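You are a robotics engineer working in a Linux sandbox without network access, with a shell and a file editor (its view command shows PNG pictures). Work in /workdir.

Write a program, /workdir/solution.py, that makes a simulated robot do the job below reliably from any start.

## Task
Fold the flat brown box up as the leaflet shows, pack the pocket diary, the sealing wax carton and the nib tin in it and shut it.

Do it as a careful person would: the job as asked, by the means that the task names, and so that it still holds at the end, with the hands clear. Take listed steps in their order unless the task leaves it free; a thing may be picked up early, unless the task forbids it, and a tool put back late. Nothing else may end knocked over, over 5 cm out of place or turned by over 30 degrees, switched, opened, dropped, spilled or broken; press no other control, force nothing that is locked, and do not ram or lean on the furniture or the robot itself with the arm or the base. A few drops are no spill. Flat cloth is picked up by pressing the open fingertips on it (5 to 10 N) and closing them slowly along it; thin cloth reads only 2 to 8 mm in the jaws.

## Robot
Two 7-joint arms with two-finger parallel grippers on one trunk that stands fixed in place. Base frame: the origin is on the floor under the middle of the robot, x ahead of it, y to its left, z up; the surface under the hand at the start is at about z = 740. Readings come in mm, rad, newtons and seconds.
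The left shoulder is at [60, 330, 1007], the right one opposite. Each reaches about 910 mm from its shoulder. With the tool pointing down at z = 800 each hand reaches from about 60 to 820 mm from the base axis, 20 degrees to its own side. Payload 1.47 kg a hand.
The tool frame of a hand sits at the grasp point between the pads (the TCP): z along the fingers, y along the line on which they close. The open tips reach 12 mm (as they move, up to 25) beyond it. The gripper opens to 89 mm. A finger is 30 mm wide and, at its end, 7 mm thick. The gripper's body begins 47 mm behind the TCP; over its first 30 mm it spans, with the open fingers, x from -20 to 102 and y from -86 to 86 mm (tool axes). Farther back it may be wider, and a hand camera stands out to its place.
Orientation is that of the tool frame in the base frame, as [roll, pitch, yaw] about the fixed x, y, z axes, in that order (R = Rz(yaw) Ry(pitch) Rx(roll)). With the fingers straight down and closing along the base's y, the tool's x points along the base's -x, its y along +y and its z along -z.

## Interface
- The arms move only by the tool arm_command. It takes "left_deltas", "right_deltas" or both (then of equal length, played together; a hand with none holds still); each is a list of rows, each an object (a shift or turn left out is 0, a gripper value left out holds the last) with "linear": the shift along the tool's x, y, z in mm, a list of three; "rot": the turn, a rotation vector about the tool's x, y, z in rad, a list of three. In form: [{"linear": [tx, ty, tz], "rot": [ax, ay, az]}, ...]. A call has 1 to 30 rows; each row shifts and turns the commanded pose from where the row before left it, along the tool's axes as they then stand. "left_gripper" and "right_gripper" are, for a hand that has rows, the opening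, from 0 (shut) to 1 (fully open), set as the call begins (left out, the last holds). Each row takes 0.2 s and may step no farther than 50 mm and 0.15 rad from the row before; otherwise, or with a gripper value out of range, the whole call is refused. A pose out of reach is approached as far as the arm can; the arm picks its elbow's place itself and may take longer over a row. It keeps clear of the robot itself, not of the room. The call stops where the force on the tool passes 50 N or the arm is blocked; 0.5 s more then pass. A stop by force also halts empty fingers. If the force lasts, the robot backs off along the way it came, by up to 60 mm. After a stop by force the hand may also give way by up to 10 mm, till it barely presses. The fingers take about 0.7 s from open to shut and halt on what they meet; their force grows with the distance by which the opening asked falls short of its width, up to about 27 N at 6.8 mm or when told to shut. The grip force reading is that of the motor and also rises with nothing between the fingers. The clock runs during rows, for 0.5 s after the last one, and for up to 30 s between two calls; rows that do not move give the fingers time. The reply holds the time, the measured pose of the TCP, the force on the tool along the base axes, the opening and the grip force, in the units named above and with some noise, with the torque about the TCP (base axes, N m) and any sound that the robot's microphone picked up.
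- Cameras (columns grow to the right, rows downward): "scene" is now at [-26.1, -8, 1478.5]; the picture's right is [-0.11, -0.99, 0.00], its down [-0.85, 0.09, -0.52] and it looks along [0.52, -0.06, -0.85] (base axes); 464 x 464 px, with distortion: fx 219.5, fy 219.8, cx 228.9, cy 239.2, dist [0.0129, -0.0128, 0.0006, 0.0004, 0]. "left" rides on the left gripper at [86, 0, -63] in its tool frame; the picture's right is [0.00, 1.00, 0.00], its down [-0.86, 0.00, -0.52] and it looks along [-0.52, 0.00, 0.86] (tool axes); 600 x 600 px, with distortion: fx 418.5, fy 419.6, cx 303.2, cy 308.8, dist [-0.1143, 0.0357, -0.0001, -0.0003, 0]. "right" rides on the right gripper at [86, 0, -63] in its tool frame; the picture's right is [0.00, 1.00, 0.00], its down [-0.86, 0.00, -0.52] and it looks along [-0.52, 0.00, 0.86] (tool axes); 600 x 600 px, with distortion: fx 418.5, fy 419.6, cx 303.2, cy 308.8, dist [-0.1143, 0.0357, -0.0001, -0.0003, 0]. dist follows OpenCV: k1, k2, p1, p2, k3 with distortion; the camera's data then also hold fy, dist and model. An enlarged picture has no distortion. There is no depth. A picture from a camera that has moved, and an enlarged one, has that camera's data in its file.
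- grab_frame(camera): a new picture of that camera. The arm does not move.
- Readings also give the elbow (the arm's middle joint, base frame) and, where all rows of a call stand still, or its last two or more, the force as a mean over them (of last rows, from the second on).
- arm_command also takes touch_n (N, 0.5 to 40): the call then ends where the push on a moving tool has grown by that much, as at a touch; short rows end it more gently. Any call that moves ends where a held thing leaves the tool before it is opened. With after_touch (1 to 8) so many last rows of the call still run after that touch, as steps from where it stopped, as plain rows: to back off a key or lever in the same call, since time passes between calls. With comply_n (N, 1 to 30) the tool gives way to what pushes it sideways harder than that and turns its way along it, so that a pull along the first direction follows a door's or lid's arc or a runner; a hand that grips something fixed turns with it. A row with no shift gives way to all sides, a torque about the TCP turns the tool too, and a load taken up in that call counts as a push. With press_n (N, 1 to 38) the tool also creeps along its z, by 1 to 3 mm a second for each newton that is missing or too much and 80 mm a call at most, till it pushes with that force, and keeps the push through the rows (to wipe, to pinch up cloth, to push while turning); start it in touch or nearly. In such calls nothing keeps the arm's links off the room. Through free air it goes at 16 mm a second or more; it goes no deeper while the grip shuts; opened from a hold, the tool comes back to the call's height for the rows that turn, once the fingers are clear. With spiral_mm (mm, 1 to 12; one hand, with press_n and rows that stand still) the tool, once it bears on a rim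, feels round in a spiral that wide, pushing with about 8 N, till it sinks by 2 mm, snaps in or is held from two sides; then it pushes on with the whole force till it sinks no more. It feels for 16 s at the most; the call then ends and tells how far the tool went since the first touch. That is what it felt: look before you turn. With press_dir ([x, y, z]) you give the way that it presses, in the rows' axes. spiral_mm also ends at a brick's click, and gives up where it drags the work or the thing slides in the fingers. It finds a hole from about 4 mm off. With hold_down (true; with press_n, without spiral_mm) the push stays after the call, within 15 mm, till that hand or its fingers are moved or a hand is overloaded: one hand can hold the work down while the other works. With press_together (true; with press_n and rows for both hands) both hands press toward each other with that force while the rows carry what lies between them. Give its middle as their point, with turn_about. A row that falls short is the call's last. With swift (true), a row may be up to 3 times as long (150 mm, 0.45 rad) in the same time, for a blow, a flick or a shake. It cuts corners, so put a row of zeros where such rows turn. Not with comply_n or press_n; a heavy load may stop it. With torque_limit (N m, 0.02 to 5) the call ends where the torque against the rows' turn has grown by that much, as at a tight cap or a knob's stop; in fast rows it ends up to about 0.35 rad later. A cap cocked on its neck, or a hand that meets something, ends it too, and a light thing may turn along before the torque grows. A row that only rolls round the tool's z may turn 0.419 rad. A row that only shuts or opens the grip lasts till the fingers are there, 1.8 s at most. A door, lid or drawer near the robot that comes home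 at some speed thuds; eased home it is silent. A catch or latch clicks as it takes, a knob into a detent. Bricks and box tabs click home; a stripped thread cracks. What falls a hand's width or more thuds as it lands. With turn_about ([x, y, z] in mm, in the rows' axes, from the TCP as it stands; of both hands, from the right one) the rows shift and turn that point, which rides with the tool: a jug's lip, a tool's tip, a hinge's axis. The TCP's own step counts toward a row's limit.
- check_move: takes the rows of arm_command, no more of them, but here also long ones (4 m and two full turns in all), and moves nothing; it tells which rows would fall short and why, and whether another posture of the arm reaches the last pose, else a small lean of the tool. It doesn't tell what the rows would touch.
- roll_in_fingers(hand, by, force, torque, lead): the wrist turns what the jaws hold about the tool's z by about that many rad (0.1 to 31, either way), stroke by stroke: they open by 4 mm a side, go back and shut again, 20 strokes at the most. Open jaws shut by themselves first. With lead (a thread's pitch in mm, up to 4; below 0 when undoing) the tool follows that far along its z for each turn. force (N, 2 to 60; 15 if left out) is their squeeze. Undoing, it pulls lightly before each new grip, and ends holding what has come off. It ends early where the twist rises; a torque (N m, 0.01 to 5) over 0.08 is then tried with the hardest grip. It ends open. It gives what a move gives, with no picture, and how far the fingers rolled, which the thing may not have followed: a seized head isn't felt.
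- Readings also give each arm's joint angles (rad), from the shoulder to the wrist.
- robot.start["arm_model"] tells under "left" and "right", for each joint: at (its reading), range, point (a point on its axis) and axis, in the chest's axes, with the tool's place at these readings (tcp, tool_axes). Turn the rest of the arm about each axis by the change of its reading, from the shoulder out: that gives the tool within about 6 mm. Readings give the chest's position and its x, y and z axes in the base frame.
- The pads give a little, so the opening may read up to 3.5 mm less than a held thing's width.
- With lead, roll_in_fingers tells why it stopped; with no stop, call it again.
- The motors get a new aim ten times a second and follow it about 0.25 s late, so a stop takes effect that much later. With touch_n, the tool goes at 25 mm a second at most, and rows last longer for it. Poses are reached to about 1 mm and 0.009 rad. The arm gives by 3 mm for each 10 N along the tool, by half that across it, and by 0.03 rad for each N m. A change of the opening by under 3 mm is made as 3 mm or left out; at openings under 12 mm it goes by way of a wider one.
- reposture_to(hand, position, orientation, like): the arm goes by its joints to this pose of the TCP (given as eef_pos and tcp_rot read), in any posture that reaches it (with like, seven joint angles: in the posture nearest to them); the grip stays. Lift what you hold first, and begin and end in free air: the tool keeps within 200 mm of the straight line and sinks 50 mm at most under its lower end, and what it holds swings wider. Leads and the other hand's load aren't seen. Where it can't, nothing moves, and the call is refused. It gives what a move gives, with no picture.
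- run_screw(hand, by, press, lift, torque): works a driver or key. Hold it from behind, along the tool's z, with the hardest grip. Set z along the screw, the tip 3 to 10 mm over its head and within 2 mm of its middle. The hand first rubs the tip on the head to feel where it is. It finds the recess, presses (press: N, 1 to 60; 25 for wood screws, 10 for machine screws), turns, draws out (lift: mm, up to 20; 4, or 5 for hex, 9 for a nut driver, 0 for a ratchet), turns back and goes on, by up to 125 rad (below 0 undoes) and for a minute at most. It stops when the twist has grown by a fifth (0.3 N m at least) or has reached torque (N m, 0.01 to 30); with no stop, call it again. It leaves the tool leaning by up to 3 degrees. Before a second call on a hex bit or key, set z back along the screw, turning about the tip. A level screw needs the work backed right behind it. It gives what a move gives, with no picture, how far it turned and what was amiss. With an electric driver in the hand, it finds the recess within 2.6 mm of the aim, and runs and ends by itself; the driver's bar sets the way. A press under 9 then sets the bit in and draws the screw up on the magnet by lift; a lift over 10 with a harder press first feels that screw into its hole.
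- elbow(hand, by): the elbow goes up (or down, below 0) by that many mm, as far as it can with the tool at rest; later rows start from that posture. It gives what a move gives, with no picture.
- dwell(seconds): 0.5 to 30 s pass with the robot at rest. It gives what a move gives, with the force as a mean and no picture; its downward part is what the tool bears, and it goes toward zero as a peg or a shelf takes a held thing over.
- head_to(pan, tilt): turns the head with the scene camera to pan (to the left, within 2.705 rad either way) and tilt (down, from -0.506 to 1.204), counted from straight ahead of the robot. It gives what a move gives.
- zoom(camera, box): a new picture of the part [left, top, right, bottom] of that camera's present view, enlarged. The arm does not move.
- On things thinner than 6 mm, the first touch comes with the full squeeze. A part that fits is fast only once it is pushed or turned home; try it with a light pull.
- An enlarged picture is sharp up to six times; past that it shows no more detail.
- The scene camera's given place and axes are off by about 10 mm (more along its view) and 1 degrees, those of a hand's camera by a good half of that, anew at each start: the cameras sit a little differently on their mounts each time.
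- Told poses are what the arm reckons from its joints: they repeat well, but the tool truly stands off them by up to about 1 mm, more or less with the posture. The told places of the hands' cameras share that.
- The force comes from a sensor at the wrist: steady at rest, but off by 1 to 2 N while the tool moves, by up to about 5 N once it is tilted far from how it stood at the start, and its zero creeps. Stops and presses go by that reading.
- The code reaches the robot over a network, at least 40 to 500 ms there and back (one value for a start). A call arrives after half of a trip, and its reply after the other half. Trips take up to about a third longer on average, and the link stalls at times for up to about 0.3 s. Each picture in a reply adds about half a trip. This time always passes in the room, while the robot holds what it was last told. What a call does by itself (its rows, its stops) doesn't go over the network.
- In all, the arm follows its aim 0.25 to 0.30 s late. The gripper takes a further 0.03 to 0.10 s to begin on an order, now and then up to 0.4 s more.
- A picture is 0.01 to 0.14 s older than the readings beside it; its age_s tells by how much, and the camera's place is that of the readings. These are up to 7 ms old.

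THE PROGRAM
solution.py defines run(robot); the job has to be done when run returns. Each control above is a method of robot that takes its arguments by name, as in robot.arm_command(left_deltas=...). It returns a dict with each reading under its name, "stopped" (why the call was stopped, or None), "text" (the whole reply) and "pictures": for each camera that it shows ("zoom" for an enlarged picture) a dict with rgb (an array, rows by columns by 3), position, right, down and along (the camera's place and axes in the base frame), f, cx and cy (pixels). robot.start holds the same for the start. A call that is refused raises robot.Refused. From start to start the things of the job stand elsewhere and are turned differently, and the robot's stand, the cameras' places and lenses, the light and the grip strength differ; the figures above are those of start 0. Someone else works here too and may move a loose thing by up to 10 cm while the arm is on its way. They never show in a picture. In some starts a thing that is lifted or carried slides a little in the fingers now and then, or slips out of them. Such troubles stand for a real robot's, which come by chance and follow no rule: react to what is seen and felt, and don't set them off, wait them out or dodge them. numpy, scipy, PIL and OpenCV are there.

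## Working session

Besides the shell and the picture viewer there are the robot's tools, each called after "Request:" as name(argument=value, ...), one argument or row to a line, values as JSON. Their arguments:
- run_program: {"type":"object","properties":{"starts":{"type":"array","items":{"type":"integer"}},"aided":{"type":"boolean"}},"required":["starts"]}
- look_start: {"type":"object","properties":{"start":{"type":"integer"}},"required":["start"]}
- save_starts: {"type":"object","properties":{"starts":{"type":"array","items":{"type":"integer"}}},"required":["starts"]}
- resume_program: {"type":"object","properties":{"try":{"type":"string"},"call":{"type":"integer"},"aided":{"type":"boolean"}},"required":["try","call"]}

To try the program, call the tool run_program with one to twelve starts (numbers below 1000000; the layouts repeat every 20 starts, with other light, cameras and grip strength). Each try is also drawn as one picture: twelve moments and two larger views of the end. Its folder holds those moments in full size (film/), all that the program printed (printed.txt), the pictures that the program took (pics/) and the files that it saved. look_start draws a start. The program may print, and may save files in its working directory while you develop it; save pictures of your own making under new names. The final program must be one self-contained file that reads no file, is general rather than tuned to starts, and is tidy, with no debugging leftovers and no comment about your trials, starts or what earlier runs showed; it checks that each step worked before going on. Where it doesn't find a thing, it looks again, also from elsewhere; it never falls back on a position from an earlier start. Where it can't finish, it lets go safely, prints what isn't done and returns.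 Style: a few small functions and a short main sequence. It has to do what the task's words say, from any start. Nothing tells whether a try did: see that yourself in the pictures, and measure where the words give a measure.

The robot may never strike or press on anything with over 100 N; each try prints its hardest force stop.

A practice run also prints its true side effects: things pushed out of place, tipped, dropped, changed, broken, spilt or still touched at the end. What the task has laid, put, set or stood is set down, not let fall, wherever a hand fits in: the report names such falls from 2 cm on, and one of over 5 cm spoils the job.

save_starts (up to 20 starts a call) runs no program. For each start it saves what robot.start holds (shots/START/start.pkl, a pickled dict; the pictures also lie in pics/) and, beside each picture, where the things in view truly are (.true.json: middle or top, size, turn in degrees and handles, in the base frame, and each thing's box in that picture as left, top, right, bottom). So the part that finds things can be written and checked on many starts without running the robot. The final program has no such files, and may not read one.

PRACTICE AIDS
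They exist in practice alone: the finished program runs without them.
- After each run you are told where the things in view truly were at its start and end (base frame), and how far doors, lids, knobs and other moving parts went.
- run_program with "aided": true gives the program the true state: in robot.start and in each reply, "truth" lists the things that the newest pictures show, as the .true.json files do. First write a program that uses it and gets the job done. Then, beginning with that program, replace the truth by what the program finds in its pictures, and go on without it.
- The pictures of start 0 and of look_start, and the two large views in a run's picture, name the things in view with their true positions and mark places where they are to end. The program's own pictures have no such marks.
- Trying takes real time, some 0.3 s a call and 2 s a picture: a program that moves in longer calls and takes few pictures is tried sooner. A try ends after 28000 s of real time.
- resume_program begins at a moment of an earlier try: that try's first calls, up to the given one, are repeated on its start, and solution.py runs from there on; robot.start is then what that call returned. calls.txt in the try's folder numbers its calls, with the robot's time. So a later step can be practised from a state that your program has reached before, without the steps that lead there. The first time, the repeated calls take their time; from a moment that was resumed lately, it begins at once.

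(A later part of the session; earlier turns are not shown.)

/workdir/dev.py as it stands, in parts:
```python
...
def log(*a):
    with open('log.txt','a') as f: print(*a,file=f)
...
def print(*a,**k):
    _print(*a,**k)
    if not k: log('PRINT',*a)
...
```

```bash
cd /workdir && for s in 21 23 25 27 30 33 34 38; do echo "== $s"; grep -h "^LOCATE\|^CALIB\|^HOME" runs/041_start$s/log.txt | cut -c1-90 | tr '\n' '|'; echo; grep -h "^LOOK" runs/041_start$s/log.txt | sed 's/LOOK c[0-9]* t[0-9]* \[[^]]*\] err//' | tr -s ' ' | tr '\n' ';' | cut -c1-1100; echo; done
```

```text
== 21
LOCATE c5 t12 [ 456.9 -170.2    7.1] err[ 1.9 -1.2  1.1]|CALIBRATE c8 t12 [ 451.7 -170.4    6.4] err[-3.3 -1.4  0.4]|HOME [ 410. -150.    0.]|CALIBRATE c37 t52 [ 418.  -150.6    2.2] err[-1.   0.4  0.2]|
[-3.5 -0.7 0.2];[-1.2 0.4 0.3];[-1.9 0.3 0.1] Sn=16;[-2.2 0.3 0.2] Sf=15/16;[-1.5 -0.1 -0.2] Sn=82;[-1.9 0.1 0.7] Sf=84/84;[-1.3 -0.2 -0.2] Efn=78/85 Eff=73/76;[-1.7 0.2 -0.1] Ebn=79/85 Ebf=78/78;[-1.7 0.5 0.5] F=18/18;[-1.8 1. -0.1] Sf=88/89;[-2.2 0.2 -0.2] F=86/89 T=85/89 I=93/90 Sn=90 Sf=90/90 Efn=90 Eff=90/90;[-1.7 0.5 0.5] B=20/21;[-1.7 0.2 0.5] B=35/35 L=3/4;[-2. 0.4 0.3] Fl=56/59 Wn=41 Wf=41/42;[-1.6 0.6 0.5] B=26/28 L=3/1 Wn=91 Wf=92/93;[-1.5 0.5 0.5];[-1.6 0.5 0.5];[-1.7 0.3 0.5];[-1.7 0.4 0.5];[-1.2 1.7 0.7] B=89/91 L=74/72 Ebn=90/90 Ebf=90/90;[-1.9 1.1 -0.3] B=90/89 L=91/91 Fl=87/89;

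== 23
LOCATE c5 t12 [ 527.3 -185.1   -9.5] err[ 17.3 -14.1   1.5]|CALIBRATE c8 t12 [ 507.2 -169.4  -10.7] err[-2.8  1.6  0.3]|HOME [ 410. -150.    0.]|CALIBRATE c37 t51 [ 425.2 -152.9   -1.3] err[ 0.2 -0.9 -0.3]|
[-3.9 1.6 -0.2];[ 0.2 -0.9 -0.2];[ 0.1 -0.5 -0.2];[ 0.6 -0.9 0. ] Sn=16;[ 0.7 -0. -0.4] Sf=15/16;[ 0.7 -0.1 0. ] Sn=83;[ 0.5 -0.8 -0. ] Sf=84/83;[ 0.4 -0.2 0.1] Efn=72/80 Eff=76/79;[ 0.5 -0.8 0.1] Ebn=79 Ebf=79/79;[ 0.3 -0.6 -0.5] F=17/18;[0.4 0.4 0.3] Sf=89/89;[-0. -0.1 0.1] F=85/89 T=84/91 I=93/88 Sn=90 Sf=90/90 Efn=90 Eff=90/90;[ 0.3 -0.4 -0.1] B=15/16;[ 0.1 -0.4 -0.1] B=32/32 L=6/7;[-0.3 -0. -0.2] Fl=56/59 Wn=41 Wf=39/41;[ 0.1 -0.1 -0.1] B=24/25 L=5/3 Wn=89 Wf=92/91;[ 0. -0.1 -0. ];[ 0.1 -0.1 -0.1];[ 0.2 -0.2 -0.1];[ 0.7 1.4 -0.1] B=88/91 L=74/72 Ebn=90/90 Ebf=90/90;[ 0.3 -0.4 0. ] B=90/90 L=91/90 Fl=87/90;

== 25
LOCATE c5 t12 [ 496.6 -199.3    4.8] err[ -9.4 -10.3  -0.2]|CALIBRATE c8 t12 [ 503.2 -194.3    5.2] err[-2.8 -5.3  0.2]|HOME [ 410. -180.    0.]|CALIBRATE c38 t57 [ 421.8 -175.1    2.8] err[-0.2 -2.1 -0.2]|
[-2.8 -5.6 -0.2];[-0.3 -2.2 -0.1];[-0.5 -1.9 -0.2] Sn=16;[-1.1 -1.8 0.2] Sf=15/16;[-0.4 -2. -0.1] Sn=83;[-0.8 -2.1 -0.1] Sf=84/84;[-0.2 -1.4 0. ] Efn=75/80 Eff=78/80;[-0.8 -2.2 0.1] Ebn=79/80 Ebf=78/78;[-0.7 -1.5 -0.4] F=18/19;[-0.1 -2.2 0. ] Sf=89/89;[-1. -2.2 -0.1] F=87/89 T=85/92 I=93/88 Sn=90 Sf=90/90 Efn=90 Eff=90/90;[-0.5 -2.1 0.4] B=14/15;[-1.2 -2.5 -0.5] B=31/30 L=9/11;[-1.1 -2.2 -0.3] Fl=58/60 Wn=42 Wf=40/41;[-0.5 -1.7 -0. ] B=21/22 L=7/6 Wn=91 Wf=93/93;[-0.6 -1.7 -0. ];[-0.8 -1.8 -0. ];[-0.7 -1.8 -0. ];[ 0.1 -0.3 -0.3] B=89/90 L=75/72 Ebn=90/90 Ebf=90/90;[-0.5 -2. 0.1] B=90/90 L=91/90 Fl=87/90;

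== 27
LOCATE c5 t13 [ 447.5 -228.    -2.7] err[ 14.5 -12.    0.3]|CALIBRATE c8 t13 [ 433.1 -221.3   -3.2] err[ 0.1 -5.3 -0.2]|HOME [ 385. -190.    0.]|CALIBRATE c38 t65 [ 387.5 -185.8    0.7] err[ 0.5 -1.8  0.7]|
[ 0.2 -5.2 0.6];[ 0.4 -1.8 0.7];[-0.1 -2. -0.1] Sn=15;[ 0. -2.2 0.7] Sf=15/16;[-0. -2.2 0.3] Sn=83;[-0.1 -1.6 0.4] Sf=84/83;[-0.5 -2.1 0.4] Efn=80 Eff=77/78;[-0.1 -1.9 0.5] Ebn=79 Ebf=79/79;[ 0.3 -1.6 -0.1] F=18/19;[ 0.1 -1.5 0.6] Sf=89/89;[-0.3 -1.7 0.7] F=87/89 T=85/92 I=93/87 Sn=91 Sf=90/90 Efn=90 Eff=90/90;[-0.7 -2. 0.4] B=18/18;[-0.4 -1.9 0.4] B=33/33 L=4/3;[-0.7 -2. 0.6] Fl=58/60 Wn=41 Wf=41/42;[-0.8 -1.2 0.6] B=25/27 L=2/1 Wn=91 Wf=93/94;[-0.7 -1.5 0.6];[-0.6 -1.4 0.6];[-0.7 -1.4 0.6];[-0.2 -0.6 0.4] B=89/90 L=74/72 Ebn=90/90 Ebf=90/90;[-0.5 -2.1 0.5] B=89/88 L=90/92 Fl=87;

== 30
LOCATE c5 t12 [532.1 -88.  -10.3] err[ 9.1 20.   0.7]|CALIBRATE c8 t12 [ 524.9 -108.   -11.2] err[ 1.9  0.  -0.2]|HOME [ 465. -150.    0.]|CALIBRATE c37 t52 [ 468.5 -152.2   -0.9] err[ 1.5 -1.2  0.1]|
[ 1.9 -0.4 0. ];[ 1.5 -1.3 0.1];[ 1.4 -0.6 0.2] Sn=16;[ 1.4 -1.4 0.4] Sf=15/16;[ 1.2 -0.6 0.1] Sn=83;[ 1.4 -1.4 0.4] Sf=83/83;[ 1.4 -0.7 -0.6] Efn=73/82 Eff=77/80;[ 1.9 -0.5 -0.4] Ebn=80/78 Ebf=81/81;[ 1.7 -0.9 -0.4] F=18/18;[ 1.6 -0.2 -0. ] Sf=90/89;[ 0.8 -0.4 -0.2] F=85/89 T=84/91 I=93/88 Sn=90 Sf=90/90 Efn=90/90 Eff=90/90;[ 1.3 -1.1 -0.4] B=16/18;[ 1.5 -0.4 0.1] B=36/36 L=-0/-0;[ 1.3 -1.2 -0.1] Fl=58/61 Wn=41/42 Wf=40/42;[ 1.3 -1. 0.2] B=25/28 L=2/-1 Wn=91/94 Wf=91/92;[ 1.1 -1.1 0.2];[ 1.3 -0.1 0.2];[ 1.3 -0.1 0.1];[0.3 0.8 0.6] B=88/90 L=74/72 Ebn=90/90 Ebf=90/90;[ 1.5 0. -0.4] B=88/88 L=90/92 Fl=87/87;

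== 33
LOCATE c5 t12 [ 416.  -227.9  -13.6] err[-13.  -10.9   0.4]|CALIBRATE c8 t12 [ 420.5 -212.   -14.6] err[-8.5  5.  -0.6]|HOME [ 400. -210.    0.]|CALIBRATE c37 t53 [ 411.3 -216.1   -2.5] err[ 1.3 -0.1 -0.5]|
[-8.1 5.6 -0.8];[ 1.3 -0.2 -0.4];[ 0.7 -0.2 -0.3] Sn=16;[ 0.9 0.4 -0.4] Sf=15/17;[ 1.6 0.2 -0.6] Sn=83;[ 1.5 -0.2 -0.5] Sf=84/83;[ 1.1 -0.1 -0.4] Efn=75 Eff=78/78;[1.2 0. 0. ];[1.5 0.9 0.2] Ebn=82 Ebf=79/79;[ 0.7 0.7 -0. ] F=18/18;[ 1.1 1.1 -0.2] Sf=90/89;[ 1.4 0.3 -0.4] F=87/89 T=85/90 I=93/89 Sn=90 Sf=90/90 Efn=90 Eff=90/90;[0.7 0.3 0.1] B=16/18;[ 1.3 -0. -0.5] B=34/34 L=5/4;[1. 0. 0.2] Fl=57/60 Wn=42 Wf=40/42;[0.7 0.2 0.2] B=27/27 L=2/1 Wn=91 Wf=93/92;[0.9 0.3 0.2];[0.9 0.2 0.2];[0.8 0.1 0.2];[ 4.3 1.6 -0.5] B=89/90 L=75/73 Ebn=90/90 Ebf=90/90;[ 1.2 0.3 -0.1] B=88/87 L=90/94 Fl=87/86;

== 34
LOCATE c5 t13 [ 442.5 -162.4  -31.1] err[-6.5 -4.4 -0.1]|CALIBRATE c8 t13 [ 447.8 -155.3  -30.8] err[-1.2  2.7  0.2]|HOME [ 400. -150.    0.]|CALIBRATE c51 t82 [ 397.6 -155.1   -1.7] err[-1.4 -0.1  0.3]|
[-1.6 2.7 0.4];[-1.6 2.3 0.3];[-1.5 -0.2 0.3];[-1.7 -0.5 0.3] Sn=16;[-1.7 0.2 0.4] Sf=15/16;[-1. 0.3 0.2] Sn=83;[-1.5 -0.1 0.1] Sf=84/84;[-0.9 0.6 0.1] Efn=77/82 Eff=74/77;[-1.6 -0.1 0.2] Ebn=79/84 Ebf=80/79;[-1. 0. 0.2] F=18/18;[-1.1 0.5 0.4] Sf=89/89;[-1.4 -0.6 0.2] F=85/89 T=84/90 I=93/90 Sn=90 Sf=90/90 Efn=90/90 Eff=90/90;[-0.8 -0.5 -0.6] B=20/21;[-1.6 -0.5 -0.1] B=35/36 L=0/-0;[-1.6 0.6 -0.4] Fl=57/60 Wn=41 Wf=41/42;[-1.3 0.3 0.3] B=27/29 L=1/-1 Wn=90 Wf=93/93;[-1.3 0.3 0.2];[-1.4 0.3 0.3];[-1.4 0.3 0.3];[-1. 1.1 -0.3] B=89/90 L=73/72 Ebn=90/90 Ebf=90/90;[-0.9 0.4 -0.5] B=87/87 L=91/93 Fl=87/86;

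== 38
LOCATE c5 t12 [ 577.4 -266.7   11.3] err[-7.6 -2.7 -1.7]|CALIBRATE c8 t12 [ 583.6 -265.6   12.8] err[-1.4 -1.6 -0.2]|HOME [ 510. -170.    0.]|CALIBRATE c36 t52 [ 519.5 -177.3    2.9] err[-0.5 -1.3 -0.1]|
[-1.8 -0.8 -0.1];[-0.5 -1.4 -0. ];[-1.1 -0.7 -0.1] Sn=16/18;[-1. -1. 0.5] Sf=16/16;[-0.7 -0.8 0.4] Sn=83/82;[-0.8 -1.4 0.3] Sf=83/84;[-0.3 -0.8 0.4] Efn=76/82 Eff=76/77;[-0.9 -0.4 0.3] Ebn=81/81 Ebf=80/78;[-0.6 -1.2 0.4];[-0.7 -0.9 -0.4] F=19/19;[-0.4 0.1 0.2] Sf=89/89;[-0.5 -0.9 -0.2] F=88/89 T=85/91 I=93/88 Sn=90/89 Sf=91/90 Efn=90/90 Eff=90/90;[-0.1 -0.4 -0.3] B=14/15;[-0.5 -0.4 0.5] B=32/32 L=8/8;[-0.7 -0.2 0.3] Fl=57/59 Wn=41/42 Wf=39/41;[-0.5 0. 0.3] B=23/24 L=5/4 Wn=91/93 Wf=93/92;
```

```bash
cd /workdir && python3 - <<'E'
import re,glob,collections,numpy as np
D=collections.defaultdict(list); E=collections.defaultdict(list); M=collections.Counter()
for f in sorted(glob.glob('runs/041_*/log.txt')):
    for l in open(f):
        m=re.match(r'  (\w+:\d+) (.*)',l)
        if not m: continue
        for h,F,err in re.findall(r'([LR])\[[^]]*\]F\[([^]]*)\]w[\d.]+(?: ERR\[([^]]*)\])?',m[2]):
            D[m[1]+h].append(np.linalg.norm(np.array(F.split(),float)))
            if err: E[m[1]+h].append((f[14:16],np.array(err.split(),float).round().astype(int).tolist()))
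        t=re.sub(r'[LR]\[[^]]*\]F\[[^]]*\]w[\d.]+(?: ERR\[[^]]*\])? ?','',m[2]).strip()
        if t: M[m[1]+' '+t[:90]]+=1
for k,v in D.items():
    if max(v)>10 or k in E: print(k,'F %.0f-%.0f'%(min(v),max(v)),len(E.get(k,[])),max(E.get(k,[('',[0])]),key=lambda e:np.abs(e[1]).max()))
for k,v in M.items(): print(v,k)
E
grep -h "spot" runs/041_*/log.txt | awk '{$2="";print}' | sed 's/\[[^]]*\] err/ err/' | grep -v "\[ *-2[0-9]\.\|\[ *-1[0-9]\." | cut -c1-100 | head -40; sed -n '/STEP 0/,/STEP 1 /p' runs/041_start34/log.txt | cut -c1-170 | grep -v "slide_blank.*12\.\|survey"
```

```text
park:183L F 0-1 16 ('38', [-64, -284, -183, 0, 0, 0])
slide_blank:509L F 8-21 10 ('23', [8, -1, 10, 0, -1, 0])
slide_blank:509R F 7-17 9 ('25', [8, -1, 7, 0, -1, 0])
crease_side:519L F 0-23 0 ('', [0])
crease_side:524R F 5-8 7 ('21', [4, -1, 1, 0, 0, 0])
crease_side:528R F 7-8 8 ('30', [5, 0, 1, 0, 0, 0])
crease_side:529R F 7-9 8 ('34', [5, -2, 2, 0, -1, 0])
crease_side:531R F 7-8 7 ('21', [4, -1, 2, 0, 0, 0])
crease_side:534L F 0-1 16 ('38', [0, 2, -14, 0, 1, 0])
crease_side:519R F 0-23 0 ('', [0])
crease_side:524L F 5-8 7 ('33', [-5, -1, 1, 0, 0, 0])
crease_side:528L F 6-8 8 ('33', [-6, -1, 1, 0, 0, 0])
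crease_side:534R F 0-1 16 ('38', [-1, -2, -14, 0, 0, 0])
fold_side:543R F 0-24 0 ('', [0])
fold_side:545L F 11-13 8 ('23', [-8, 0, 5, -1, 1, 0])
fold_side:549R F 0-1 16 ('30', [-1, 0, -13, 0, 0, 0])
fold_side:543L F 0-25 0 ('', [0])
fold_side:545R F 11-12 8 ('21', [8, 1, 6, 0, -1, 0])
fold_side:549L F 0-1 16 ('33', [0, 3, -16, 0, -1, -1])
fold_ears:558R F 0-16 0 ('', [0])
fold_ears:558L F 0-16 0 ('', [0])
crease_front:597L F 0-23 0 ('', [0])
crease_front:599R F 3-10 2 ('34', [0, -4, 0, 0, 0, 0])
crease_front:601R F 3-4 1 ('33', [0, 0, 3, -1, 0, 0])
crease_front:602L F 0-1 16 ('38', [-1, 1, -13, 0, 0, 0])
roll_front:621L F 0-10 1 ('33', [0, -1, 4, 0, 0, 0])
roll_front:622L F 1-6 3 ('38', [2, -1, 5, 0, -1, 0])
roll_front:623L F 4-9 7 ('25', [1, -1, 5, 0, 0, 0])
roll_front:626L F 2-4 2 ('21', [1, -3, 4, 0, 0, 0])
roll_front:628L F 2-7 11 ('21', [1, -2, 5, 0, 0, 0])
roll_front:631L F 3-10 1 ('25', [0, -2, 4, 0, 0, 1])
roll_front:637L F 0-1 1 ('30', [0, 3, 2, 0, 0, -1])
roll_front:640L F 0-29 0 ('', [0])
roll_front:641L F 0-1 16 ('38', [0, 2, -16, 0, 0, 0])
crease_back:649R F 0-22 0 ('', [0])
crease_back:651L F 3-7 6 ('38', [0, 15, -5, 0, 0, 8])
crease_back:653L F 2-10 5 ('38', [0, 7, -9, 0, 0, 8])
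crease_back:654R F 0-2 16 ('38', [0, 0, -11, 0, 0, 0])
crease_back:655L F 2-15 4 ('38', [0, -1, 0, 0, 0, 10])
leave_side:580L F 0-2 4 ('38', [0, -1, 0, 0, 0, 10])
leave_side:581L F 0-2 5 ('38', [0, 12, -13, 0, 0, 9])
crease_lid:702R F 0-1 1 ('30', [-1, -3, 2, 0, 0, 0])
twist:688R F 0-1 1 ('33', [0, -3, -1, 0, 0, 0])
fold_wings:719L F 0-2 1 ('34', [3, 0, -1, 0, 0, 0])
fold_wings:721L F 0-2 1 ('34', [3, 0, -1, 0, 0, 0])
fold_wings:722L F 0-21 1 ('34', [4, 0, 0, 0, -1, 0])
fold_wings:724R F 0-1 1 ('33', [0, -3, 1, 0, 0, 0])
fold_wings:725R F 0-1 1 ('33', [0, -3, 1, 0, 0, 0])
fold_wings:726R F 5-7 11 ('23', [1, -1, 4, 0, 0, 0])
fold_wings:729R F 0-2 1 ('33', [0, -3, 2, 0, 0, 0])
fold_wings:731L F 0-2 8 ('27', [-1, 0, -20, 0, 0, -1])
fold_wings:732L F 0-2 8 ('27', [-1, 0, -19, 0, 0, -1])
lower_lid:745L F 1-21 0 ('', [0])
lower_lid:750L F 1-3 14 ('30', [0, 0, -12, 0, 0, -1])
8 roll_front:640 heard: click, click
spot  pocket diary [655.1 304.5 952.3]  err[ 1.2 3.6 -0. ] z752
spot  sealing wax carton [641.7 229.3 953.1]  err[-3.7 4. -0.2] z752
spot  nib tin [629.5 158.3 952.8]  err[-2.2 3.1 -0. ] z752
spot  nib tin [629.5 256.4 953.2]  err[-3.1 3.4 1. ] z752
spot  pocket diary [616.5 296.5 952.2]  err[2.1 3. 0.3] z752
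spot  sealing wax carton [636.5 223. 952.4]  err[-3.2 0.5 0.4] z752
spot  sealing wax carton [630. 220.3 952.5]  err[-3.1 0.2 0. ] z752
spot  nib tin [652.5 154.8 951.8]  err[-2.4 0.9 0. ] z752
spot  nib tin [646.4 152.1 951.8]  err[-2. 0.5 0. ] z752
spot  pocket diary [485.1 106.6 951.9]  err[-1. 0. -1.] z752
spot  sealing wax carton [483.4 187.2 952.6]  err[-4. -0.5 -1. ] z752
spot  nib tin [483.5 253.5 954. ]  err[-2.5 -0.5 -1. ] z752
spot  pocket diary [530.4 60.2 952.6]  err[-1. -0.5 -0.3] z752
spot  sealing wax carton [553.4 136.8 952.4]  err[-2.9 -0.1 -0.3] z752
spot  nib tin [573.9 204.4 953.2]  err[-1.9 -0. -0.7] z752
spot  pocket diary [624.6 67.4 952.3]  err[ 1.1 -2.5 -0. ] z752
spot  pocket diary [619.7 62.5 952.4]  err[ 1. -2.8 -0.2] z752
spot  sealing wax carton [548.8 66.9 952.7]  err[ 0.2 0.5 -0.6] z752
spot  nib tin [478.8 63.4 952.9]  err[ 0. 0. -2.] z752
spot  pocket diary [573.5 118.9 952.5]  err[ 6.2 -2.2 -0.4] z752
spot  pocket diary [575.1 111.5 952.6]  err[ 6.7 -2.1 -0.2] z752
spot  sealing wax carton [523.7 60.3 953.8]  err[ 2.9 0.6 -0.2] z752
spot  nib tin [478.9 5.7 953. ]  err[ 2.6 0.7 -0.2] z752
spot  pocket diary [263.8 203.7 953.2]  err[1.5 2.5 0. ] z752
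spot  sealing wax carton [343.2 205.7 952.9]  err[1.5 4.5 0. ] z752
spot  nib tin [412.4 205.8 953.5]  err[1.5 4. 0. ] z752
spot  pocket diary [598.3 58.1 952.8]  err[-1.8 1.6 0.2] z752
  slide_blank:500 L[ -0.2 140.   78. ]F[ 0.7 -0.   0.2]w0.0 R[  -0.2 -228.9   72.2]F[-0.2 -0.1  0.1]w0.0
  check c12 t18 [ 447.8 -155.3  -30.8] err[-1.2  2.7  0.2]
  slide_blank:502 L[ -0.3 139.8  20. ]F[ 0.8 -0.3  0.1]w0.0
  slide_blank:502 L[  0.2 139.5   7. ]F[ 0.5 -0.2  1.3]w0.0
  slide_blank:502 R[   0.5 -229.4   14.5]F[-0.4 -0.7  0.2]w0.0
  slide_blank:502 R[   1.5 -228.8    3.2]F[-0.2 -0.   0.6]w0.0
  slide_blank:510 L[  0.1 141.6  19.4]F[0.7 0.1 0.1]w0.0 R[  -0.1 -229.5   22.2]F[-0.2  0.   0. ]w0.0
  park:183 R[ 160.8 -110.7  289.8]F[-0.1 -0.3  0.2]w0.0 L[139.5 210.8 280.2]F[-0.1 -0.3  0.2]w0.0
LOOK c22 t38 [ 410.4 -149.3   -7.6] err[-1.6  2.7  0.4]
  slide_blank:500 L[ -0.1 141.5  77. ]F[ 0.5 -0.   0.4]w0.0 R[   1.3 -230.6   71.9]F[-0.1 -0.1  0. ]w0.0
  check c26 t42 [ 410.4 -149.3   -7.6] err[-1.6  2.7  0.4]
  slide_blank:502 L[  0.4 141.4  19.7]F[ 0.2 -0.6  0.4]w0.0
  slide_blank:502 L[  0.7 141.9   7. ]F[0.8 0.1 1.8]w0.0
  slide_blank:502 R[   2.  -231.    14.5]F[0.  0.  0.3]w0.0
  slide_blank:502 R[   1.4 -230.8    3.5]F[-0.1 -0.4  0.7]w0.0
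  slide_blank:509 L[ 10.1 140.8   6.3]F[10.1  2.3 18.5]w0.0 ERR[10.1  0.8 10.3  0.6 -1.4  0.2] R[  -1.4 -230.4    2.6]F[-6.6 -3.  15.6]w0.0 ERR[-1.4 -0.4  4.   0.   0.2  
  slide_blank:510 L[ -0.4 140.5  20.4]F[ 0.6 -0.3  0.4]w0.0 R[  -1.1 -229.7   22.5]F[-0.2  0.3  0. ]w0.0
  park:183 R[ 159.4 -110.1  289.6]F[ 0.1 -0.3 -0.1]w0.0 L[139.2 210.3 281. ]F[ 0.  -0.2 -0.2]w0.0
LOOK c36 t61 [ 397.4 -152.7   -1.7] err[-1.6  2.3  0.3]
  park:183 R[ 165.2 -103.3  290. ]F[-0.3  0.3  0. ]w0.0
  repose right [-1.85, -0.248, 1.843, 1.686, 0.244, 1.391, -0.044] -> [-1.096, 0.518, 1.567, 1.662, -0.518, 1.491, 0.518] None
  park:183 L[135.9 216.8 280.1]F[-0.2 -0.2 -0.3]w0.0
  check c48 t82 [ 397.4 -152.7   -1.7] err[-1.6  2.3  0.3]
CALIBRATE c51 t82 [ 397.6 -155.1   -1.7] err[-1.4 -0.1  0.3]
  park:183 R[ 165.4 -100.1  290. ]F[-0.3  0.2  0.3]w0.0 L[136.4 219.5 279.3]F[-0.1 -0.1 -0.2]w0.0
LOOK c55 t86 [ 397.5 -155.2   -1.7] err[-1.5 -0.2  0.3]
STEP 1 crease_side(-1,) c55
```

```bash
cd /workdir && for s in 38 25 23 27; do echo "== $s"; sed -n '/STEP 9/,/STEP 10/p' runs/041_start$s/log.txt | cut -c1-200 | grep "65[0-9]\|leave\|repose\|LOOK\|take"; done; cat kin.py | head -60
```

```text
== 38
  take_side:575 L[-92.2 -14.3  25.1]F[ 0.4  0.3 -0.5]w40.0
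  take_side:576 L[-91.4 -14.4  25.6]F[ 0.9 -0.1 -0.4]w3.1
  crease_back:651 L[-91.7 -60.7  78.1]F[ 3.5  1.4 -4.4]w3.1 ERR[-0.4 14.6 -5.2  0.2 -0.2  8.1]
  crease_back:653 L[-91.2 -24.4  45.8]F[ 2.5 -2.7 -5.4]w3.1 ERR[ 0.2  6.8 -9.4 -0.  -0.3  8.3]
  crease_back:654 R[  10.8 -125.2   21.6]F[0.3 0.3 0.1]w0.0 ERR[ -0.1  -0.5 -10.6  -0.2   0.1   0. ]
  crease_back:654 R[  10.5 -160.1  140.6]F[0.3 0.2 0.1]w0.0 ERR[  0.1  -0.4 -10.6  -0.2   0.1   0. ]
  crease_back:655 L[-91.2 -16.2  24.5]F[ 0.8  0.2 15.4]w3.1 ERR[ 0.4 -1.2  0.5 -0.4 -0.3  9.8]
  leave_side:580 L[-91.2 -15.9  24.4]F[ 0.4  0.2 -0.5]w45.0 ERR[ 0.3 -0.9  0.4 -0.3 -0.3  9.9]
  leave_side:581 L[-91.6  -3.2  80.7]F[ 0.3  0.3 -0.6]w45.0 ERR[ -0.3  11.8 -13.3  -0.2   0.1   8.9]
  repose left [-0.78, 0.522, 1.414, 1.796, -0.422, 1.194, 0.73] -> [-0.428, 0.555, 1.288, 1.48, -0.534, 1.499, 0.857] None
LOOK c274 t491 [ 505.9 -175.4    0.7] err[-0.1 -0.4 -0.3] B=14/15
== 25
  take_side:575 L[-93.7 -15.4  25.9]F[0.3 0.6 0.2]w40.0
  take_side:576 L[-90.8 -15.   26.5]F[ 3.5 -0.8  0.2]w3.2
  crease_back:651 L[-91.6 -66.1  80. ]F[ 3.6  2.3 -3.2]w3.2 ERR[-0.9  9.1 -3.3 -0.2 -0.7  4.4]
  crease_back:653 L[-90.9 -27.   50.3]F[ 6.  -2.9 -6.9]w3.2 ERR[ 0.2  4.2 -4.9 -0.3 -0.5  4. ]
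  crease_back:654 R[  11.5 -124.    23.6]F[0.3 0.2 0. ]w0.0 ERR[ 0.8 -0.8 -8.4  0.1  0.4  0.3]
  crease_back:654 R[   7.8 -157.3  142.8]F[-0.2  0.2  0.2]w0.0 ERR[ 0.   0.6 -8.1 -0.1  0.2  0.2]
  crease_back:655 L[-98.1 -15.4  25.2]F[-2.7 -0.9  9.7]w3.2 ERR[-6.6 -0.9  1.2 -0.5  0.6  5. ]
  leave_side:580 L[-97.4 -15.1  25.2]F[0.7 0.4 0.2]w44.8 ERR[-5.8 -0.6  1.2 -0.5  0.5  5.3]
  leave_side:581 L[-93.8  -7.7  89.1]F[1.4 0.7 0.2]w44.8 ERR[-2.9  7.1 -4.9 -0.5  0.4  4.6]
  repose left [-0.63, 0.518, 1.358, 1.663, -0.456, 1.326, 0.778] -> [-0.426, 0.559, 1.288, 1.477, -0.534, 1.501, 0.853] None
LOOK c264 t499 [ 415.5 -181.1    4.4] err[-0.5 -2.1  0.4] B=14/15
== 23
  take_side:575 L[-92.2 -15.3  25.1]F[-0.2 -0.6 -0.5]w40.0
  take_side:576 L[-91.9 -15.2  25.3]F[ 0.8 -0.7 -0.8]w3.2
  crease_back:651 L[-92.6 -72.6  82. ]F[ 3.5  1.6 -3.6]w3.2
  crease_back:653 L[-91.9 -31.9  55.7]F[ 1.7 -2.  -6.2]w3.2
  crease_back:654 R[  11.2 -126.    23.5]F[ 0.   0.2 -0.1]w0.0 ERR[-0.4 -0.7 -8.4 -0.4 -0.1  0. ]
  crease_back:654 R[  10.7 -160.5  143.1]F[-0.1  0.5 -0.6]w0.0 ERR[ 0.5 -0.2 -7.8 -0.5 -0.2  0.1]
  crease_back:655 L[-93.9 -16.3  25.3]F[-1.1 -0.9  2.4]w3.2
  leave_side:580 L[-92.3 -16.   25. ]F[-0.5 -0.7 -0.4]w44.9
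  leave_side:581 L[-92.9 -16.3  94.7]F[-0.2 -0.9 -0.4]w44.9
  repose right [-1.08, 0.377, 1.449, 1.674, -0.375, 1.428, 0.415] -> [-1.096, 0.517, 1.567, 1.66, -0.515, 1.487, 0.513] None
LOOK c276 t482 [ 409.3 -154.4    1.9] err[ 0.3 -0.4 -0.1] B=15/16
== 27
  take_side:575 L[-92.  -14.7  26. ]F[ 0.9 -0.6 -1.3]w40.0
  take_side:576 L[-90.7 -14.   25.1]F[ 2.4 -1.2 -1.1]w3.1
  crease_back:651 L[-91.2 -67.7  81.3]F[ 2.6  2.9 -1.6]w2.9 ERR[-0.1  7.6 -2.1 -0.   0.1  3.1]
  crease_back:653 L[-91.5 -27.8  51.2]F[ 1.1 -1.  -4.7]w3.1 ERR[-0.2  3.4 -4.   0.4 -0.3  2.9]
  crease_back:654 R[   9.5 -123.3   24.5]F[ 0.5 -0.3  0. ]w0.0 ERR[-0.1 -0.1 -7.9  0.2  0.2  0.2]
  crease_back:654 R[   8.4 -158.5  144. ]F[ 0.6 -0.4  0.4]w0.0 ERR[ 0.4 -0.3 -7.4  0.2  0.1  0.2]
  crease_back:655 L[-93.6 -14.9  24.3]F[-1.2 -0.9  7.1]w2.9 ERR[-2.1  0.   0.3  0.2  0.   3.3]
  leave_side:580 L[-93.3 -14.9  24.4]F[ 0.9 -1.1 -1.2]w44.7 ERR[-1.8  0.   0.4  0.4 -0.2  3.6]
  leave_side:581 L[-91.8  -9.4  89.2]F[ 1.  -1.2 -1.5]w44.7 ERR[-0.6  5.6 -4.8  0.5 -0.4  3.5]
  repose right [-1.091, 0.393, 1.473, 1.676, -0.394, 1.433, 0.428] -> [-1.101, 0.515, 1.569, 1.665, -0.517, 1.484, 0.513] None
  repose left [-0.595, 0.494, 1.332, 1.644, -0.449, 1.346, 0.796] -> [-0.429, 0.562, 1.295, 1.478, -0.539, 1.503, 0.86] None
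LOOK c264 t557 [ 384.3 -190.     3.4] err[-0.7 -2.   0.4] B=18/18
import pickle,numpy as np
from scipy.spatial.transform import Rotation as Rot
from scipy.optimize import least_squares
from base import attitude
np.set_printoptions(precision=2,suppress=True,linewidth=200)
S=pickle.load(open('/workdir/shots/0/start.pkl','rb'))
M=S['arm_model']
def fk(h,q):
    m=M[h]; R=np.eye(3); t=np.array([0,0,1007.]); P=[]
    for a,p,d in zip(m['axis'],m['point'],np.array(q)-m['at']):
        p=np.array(p); P.append(R@p+t); Q=Rot.from_rotvec(np.array(a)/np.linalg.norm(a)*d).as_matrix()
        t=t+R@(p-Q@p); R=R@Q
    return R@m['tcp']+t,R@np.array(m['tool_axes']).T,np.array(P)
def swivel(h,q):
    P=fk(h,q)[2]; s,e,w=P[0],P[3],P[4]; u=(w-s)/np.linalg.norm(w-s)
    up=np.array([0,0,1])-u*u[2]; up/=np.linalg.norm(up); out=np.cross(u,up)*(1 if h=='right' else -1)
    return np.degrees(np.arctan2((e-s)@out,(e-s)@up))
def ik(h,pose,sw,q0=None):
    R=attitude(*pose[3:]); p=np.array(pose[:3])-R[:,2]*24.4
    d=p[:2]-[60,330 if h=='left' else -330]; az=np.arctan2(d[1],d[0])
    if q0 is None: q0=[-az,0.3,0.1,1.5,0,1.2,np.radians(pose[3]-360)-az] if h=='left' else [az,0.3,0.1,1.5,0,1.2,az-np.radians(pose[3])]
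    def f(q):
        a,B,_=fk(h,q); return np.r_[a-p,200*Rot.from_matrix(B@R.T).as_rotvec(),swivel(h,q)-sw]
    r=least_squares(f,q0); return r.x,np.abs(r.fun).max()
if __name__=='__main__':
    for h in M: print(h,swivel(h,M[h]['at']),fk(h,M[h]['at'])[1].round(2).tolist())
    print(swivel('right',[0.935,0.476,-0.757,2.178,0.525,0.763,-1.634]),fk('right',[0.935,0.476,-0.757,2.178,0.525,0.763,-1.634])[2][[3,4,6]])
    print(swivel('left',[1.676,0.592,-0.459,1.869,0.286,0.721,-0.621]),fk('left',[1.676,0.592,-0.459,1.869,0.286,0.721,-0.621])[2][[3,4,6]])
    for sw in (0,20,40,60):
        for h,p in (('right',[450,-330,950,90,0,0]),('right',[510,-240,745,90,0,0]),('left',[400,100,950,270,0,0]),('left',[300,-190,745,270,0,0])):
            q,e=ik(h,p,sw); print(sw,h,p[:3],q,round(e,1),fk(h,q)[2][3].round())
```

```bash
cd /workdir && grep -rh "joints allow\|of its own" runs/*/printed.txt runs/*/log.txt 2>/dev/null | sed 's/[0-9.]\+/N/g' | cut -c1-400 | sort | uniq -c | sort -rn | head -8; for s in 33 21 30 34; do grep -h "crease_back:651" runs/041_start$s/log.txt; done; sed -n '/STEP 6/,/STEP 7/p' runs/041_start33/log.txt | head -12 | cut -c1-170; grep -h "park:183.*ERR" runs/041_*/log.txt | sed 's/.*ERR//' | head -20
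```

```text
      3 left joints allow a turn about the tool's z of: [N, -N]
      2 right joints allow a turn about the tool's z of: [N, -N]
      1 s L[ N N  N]F[-N  N -N]wNgNsN R[ N -N  N]F[-N  N -N]wNgNsN box[N N N] yN tN Ebf=N Ebn=N Eff=N Efn=N F=N I=N Sf=N Sn=N T=N N times; it has an f, cx and cy of its own
      1 dict_keys(['stopped', 'text', 't', 'left_eef_pos', 'left_tcp_rot', 'left_wrist_force', 'left_moment', 'left_width', 'left_gripper_force', 'left_joint angles', 'left_elbow', 'right_eef_pos', 'right_tcp_rot', 'right_wrist_force', 'right_moment', 'right_width', 'right_gripper_force', 'right_joint angles', 'right_elbow', 'chest position', 'chest axes', 'head pan, tilt', 'N times; it has an f, cx and c
      1 dict_keys(['stopped', 'text', 't', 'left_eef_pos', 'left_tcp_rot', 'left_wrist_force', 'left_moment', 'left_width', 'left_gripper_force', 'left_joint angles', 'left_elbow', 'right_eef_pos', 'right_tcp_rot', 'right_wrist_force', 'right_moment', 'right_width', 'right_gripper_force', 'right_joint angles', 'right_elbow', "right joints allow a turn about the tool's z of", 'chest position', 'chest axes'
      1 SHORT left [-N  N -N -N  N -N] [N, N, -N, N, N, N, -N] ["left joints allow a turn about the tool's z of: [N, -N]"]
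      1 SHORT left [-N  N -N -N  N -N ] [N, N, -N, N, N, N, -N] ["left joints allow a turn about the tool's z of: [N, -N]"]
      1 N times; it has an f, cx and cy of its own
  crease_back:651 L[-92.4 -64.6  81.3]F[-0.9  2.7 -0.8]w2.8 ERR[-0.9 10.7 -2.  -0.3  0.2  6.2]
  crease_back:651 L[-89.9 -72.1  83.4]F[5.5 4.9 0.8]w3.2 ERR[ 1.4  3.2  0.1 -0.1 -0.1 -0.2]
  crease_back:651 L[-91.1 -68.9  81. ]F[ 2.7  1.6 -5.2]w2.8 ERR[ 0.3  6.3 -2.3  0.2  0.1  2.4]
  crease_back:651 L[-89.9 -73.3  82.7]F[2.2 4.3 0. ]w2.8
STEP 6 fold_ears(-1,) c149
  drag_box:586 L[-91.  -14.1  93.2]F[-0.3 -0.2 -0.1]w40.0
  check c153 t285 [ 413.1 -218.1   -0.4] err[ 1.1 -0.1 -0.4]
  take_side:575 L[-90.9 -14.3  23.5]F[-0.2 -0.1  0. ]w40.0
  take_side:576 L[-91.  -14.3  23.6]F[-0.   0.3 -0.2]w2.8
  drag_box:589 L[-91.3 -13.8  23.9]F[-0.2 -0.1 -0.3]w2.8
  leave_side:580 L[-91.5 -13.9  23.9]F[-0.3 -0.3 -0.3]w44.8
  leave_side:581 L[-92.3 -14.   94.2]F[-0.2 -0.4  0.1]w44.8
  park:183 R[160. -50. 290.]F[-0.2 -0.1  0. ]w0.0 L[140.1 270.9 279.8]F[-0.4 -0.1 -0.4]w0.0
LOOK c162 t298 [ 402.2 -209.     0. ] err[1.2 0.  0. ]
  fold_ears:557 L[-1.6 55.1 71.6]F[-0.2 -0.2 -0.2]w50.0 R[-131.2 -118.8   80.3]F[-0.1  0.  -0.6]w0.0
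  check c166 t303 [ 402.2 -209.     0. ] err[1.2 0.  0. ]
[ -0.2  -1.3 -14.7   0.2   0.1  -0.6]
[  0.8  -1.  -14.4  -0.1   0.1  -0.5]
[ -1.2  19.4 -26.8  -0.6   0.1   4.7]
[ -0.6  -2.7 -13.   -0.3   0.1  -0.7]
[ -2.5  17.3 -21.2   0.4  -0.3   3.5]
[ -0.   -3.  -13.2  -0.    0.5  -0.8]
[ -1.5  13.2 -14.1   0.1  -0.    2.7]
[  0.8  -1.7 -13.8  -0.1  -0.1  -0.5]
[  0.2  27.3 -42.6  -0.1  -0.1   6.8]
[  0.5  -3.5 -11.7   0.   -0.   -0.7]
[  0.5  -2.  -14.6  -0.    0.4  -0.4]
[  0.   37.2 -51.9  -0.1  -0.1   8.6]
[ -2.   -1.4 -12.9  -0.    0.1  -0.8]
[ -64.3 -283.7 -182.9    0.3   -0.3   -0. ]
[ -64.3 -283.7 -183.     0.3   -0.3   -0. ]
[ -64.3 -283.7 -183.     0.3   -0.3   -0. ]
```

View /workdir/runs/041_start21/film.png

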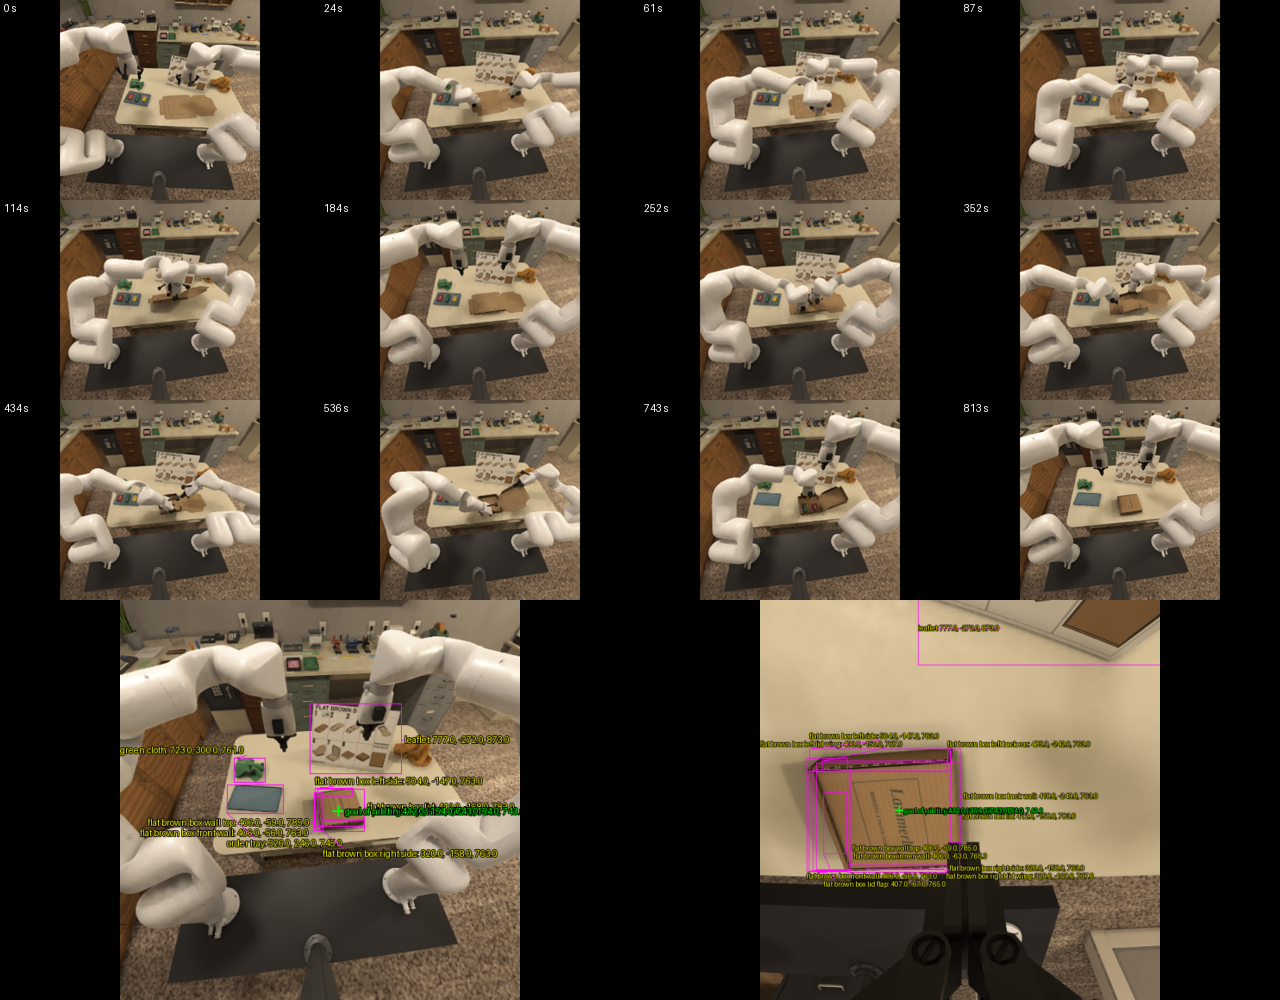

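```bash
cd /workdir && ls runs | head -5; for d in $(ls -d runs/* | head -3); do ls $d/pics | grep png | tr '\n' ' '; echo; done; ls pics
```

```text
002_start0
003_start0
004_start0
005_start0
006_start0
000_left.png 000_right.png 000_scene.png 002_zoom.png 003_zoom.png 006_right.png 008_right.png 011_right.png 012_zoom.png 
000_left.png 000_right.png 000_scene.png 002_zoom.png 003_zoom.png 004_zoom.png 005_zoom.png 006_zoom.png 007_zoom.png 008_zoom.png 011_right.png 012_zoom.png 013_zoom.png 014_zoom.png 019_left.png 021_left.png 024_left.png 026_left.png 028_left.png 
000_left.png 000_right.png 000_scene.png 013_zoom.png 025_zoom.png 
a.png
grip.png
layouts.png
leaf_r.png
m.png
ortho006.png
ortho008.png
scenes0.png
scenes1.png
```

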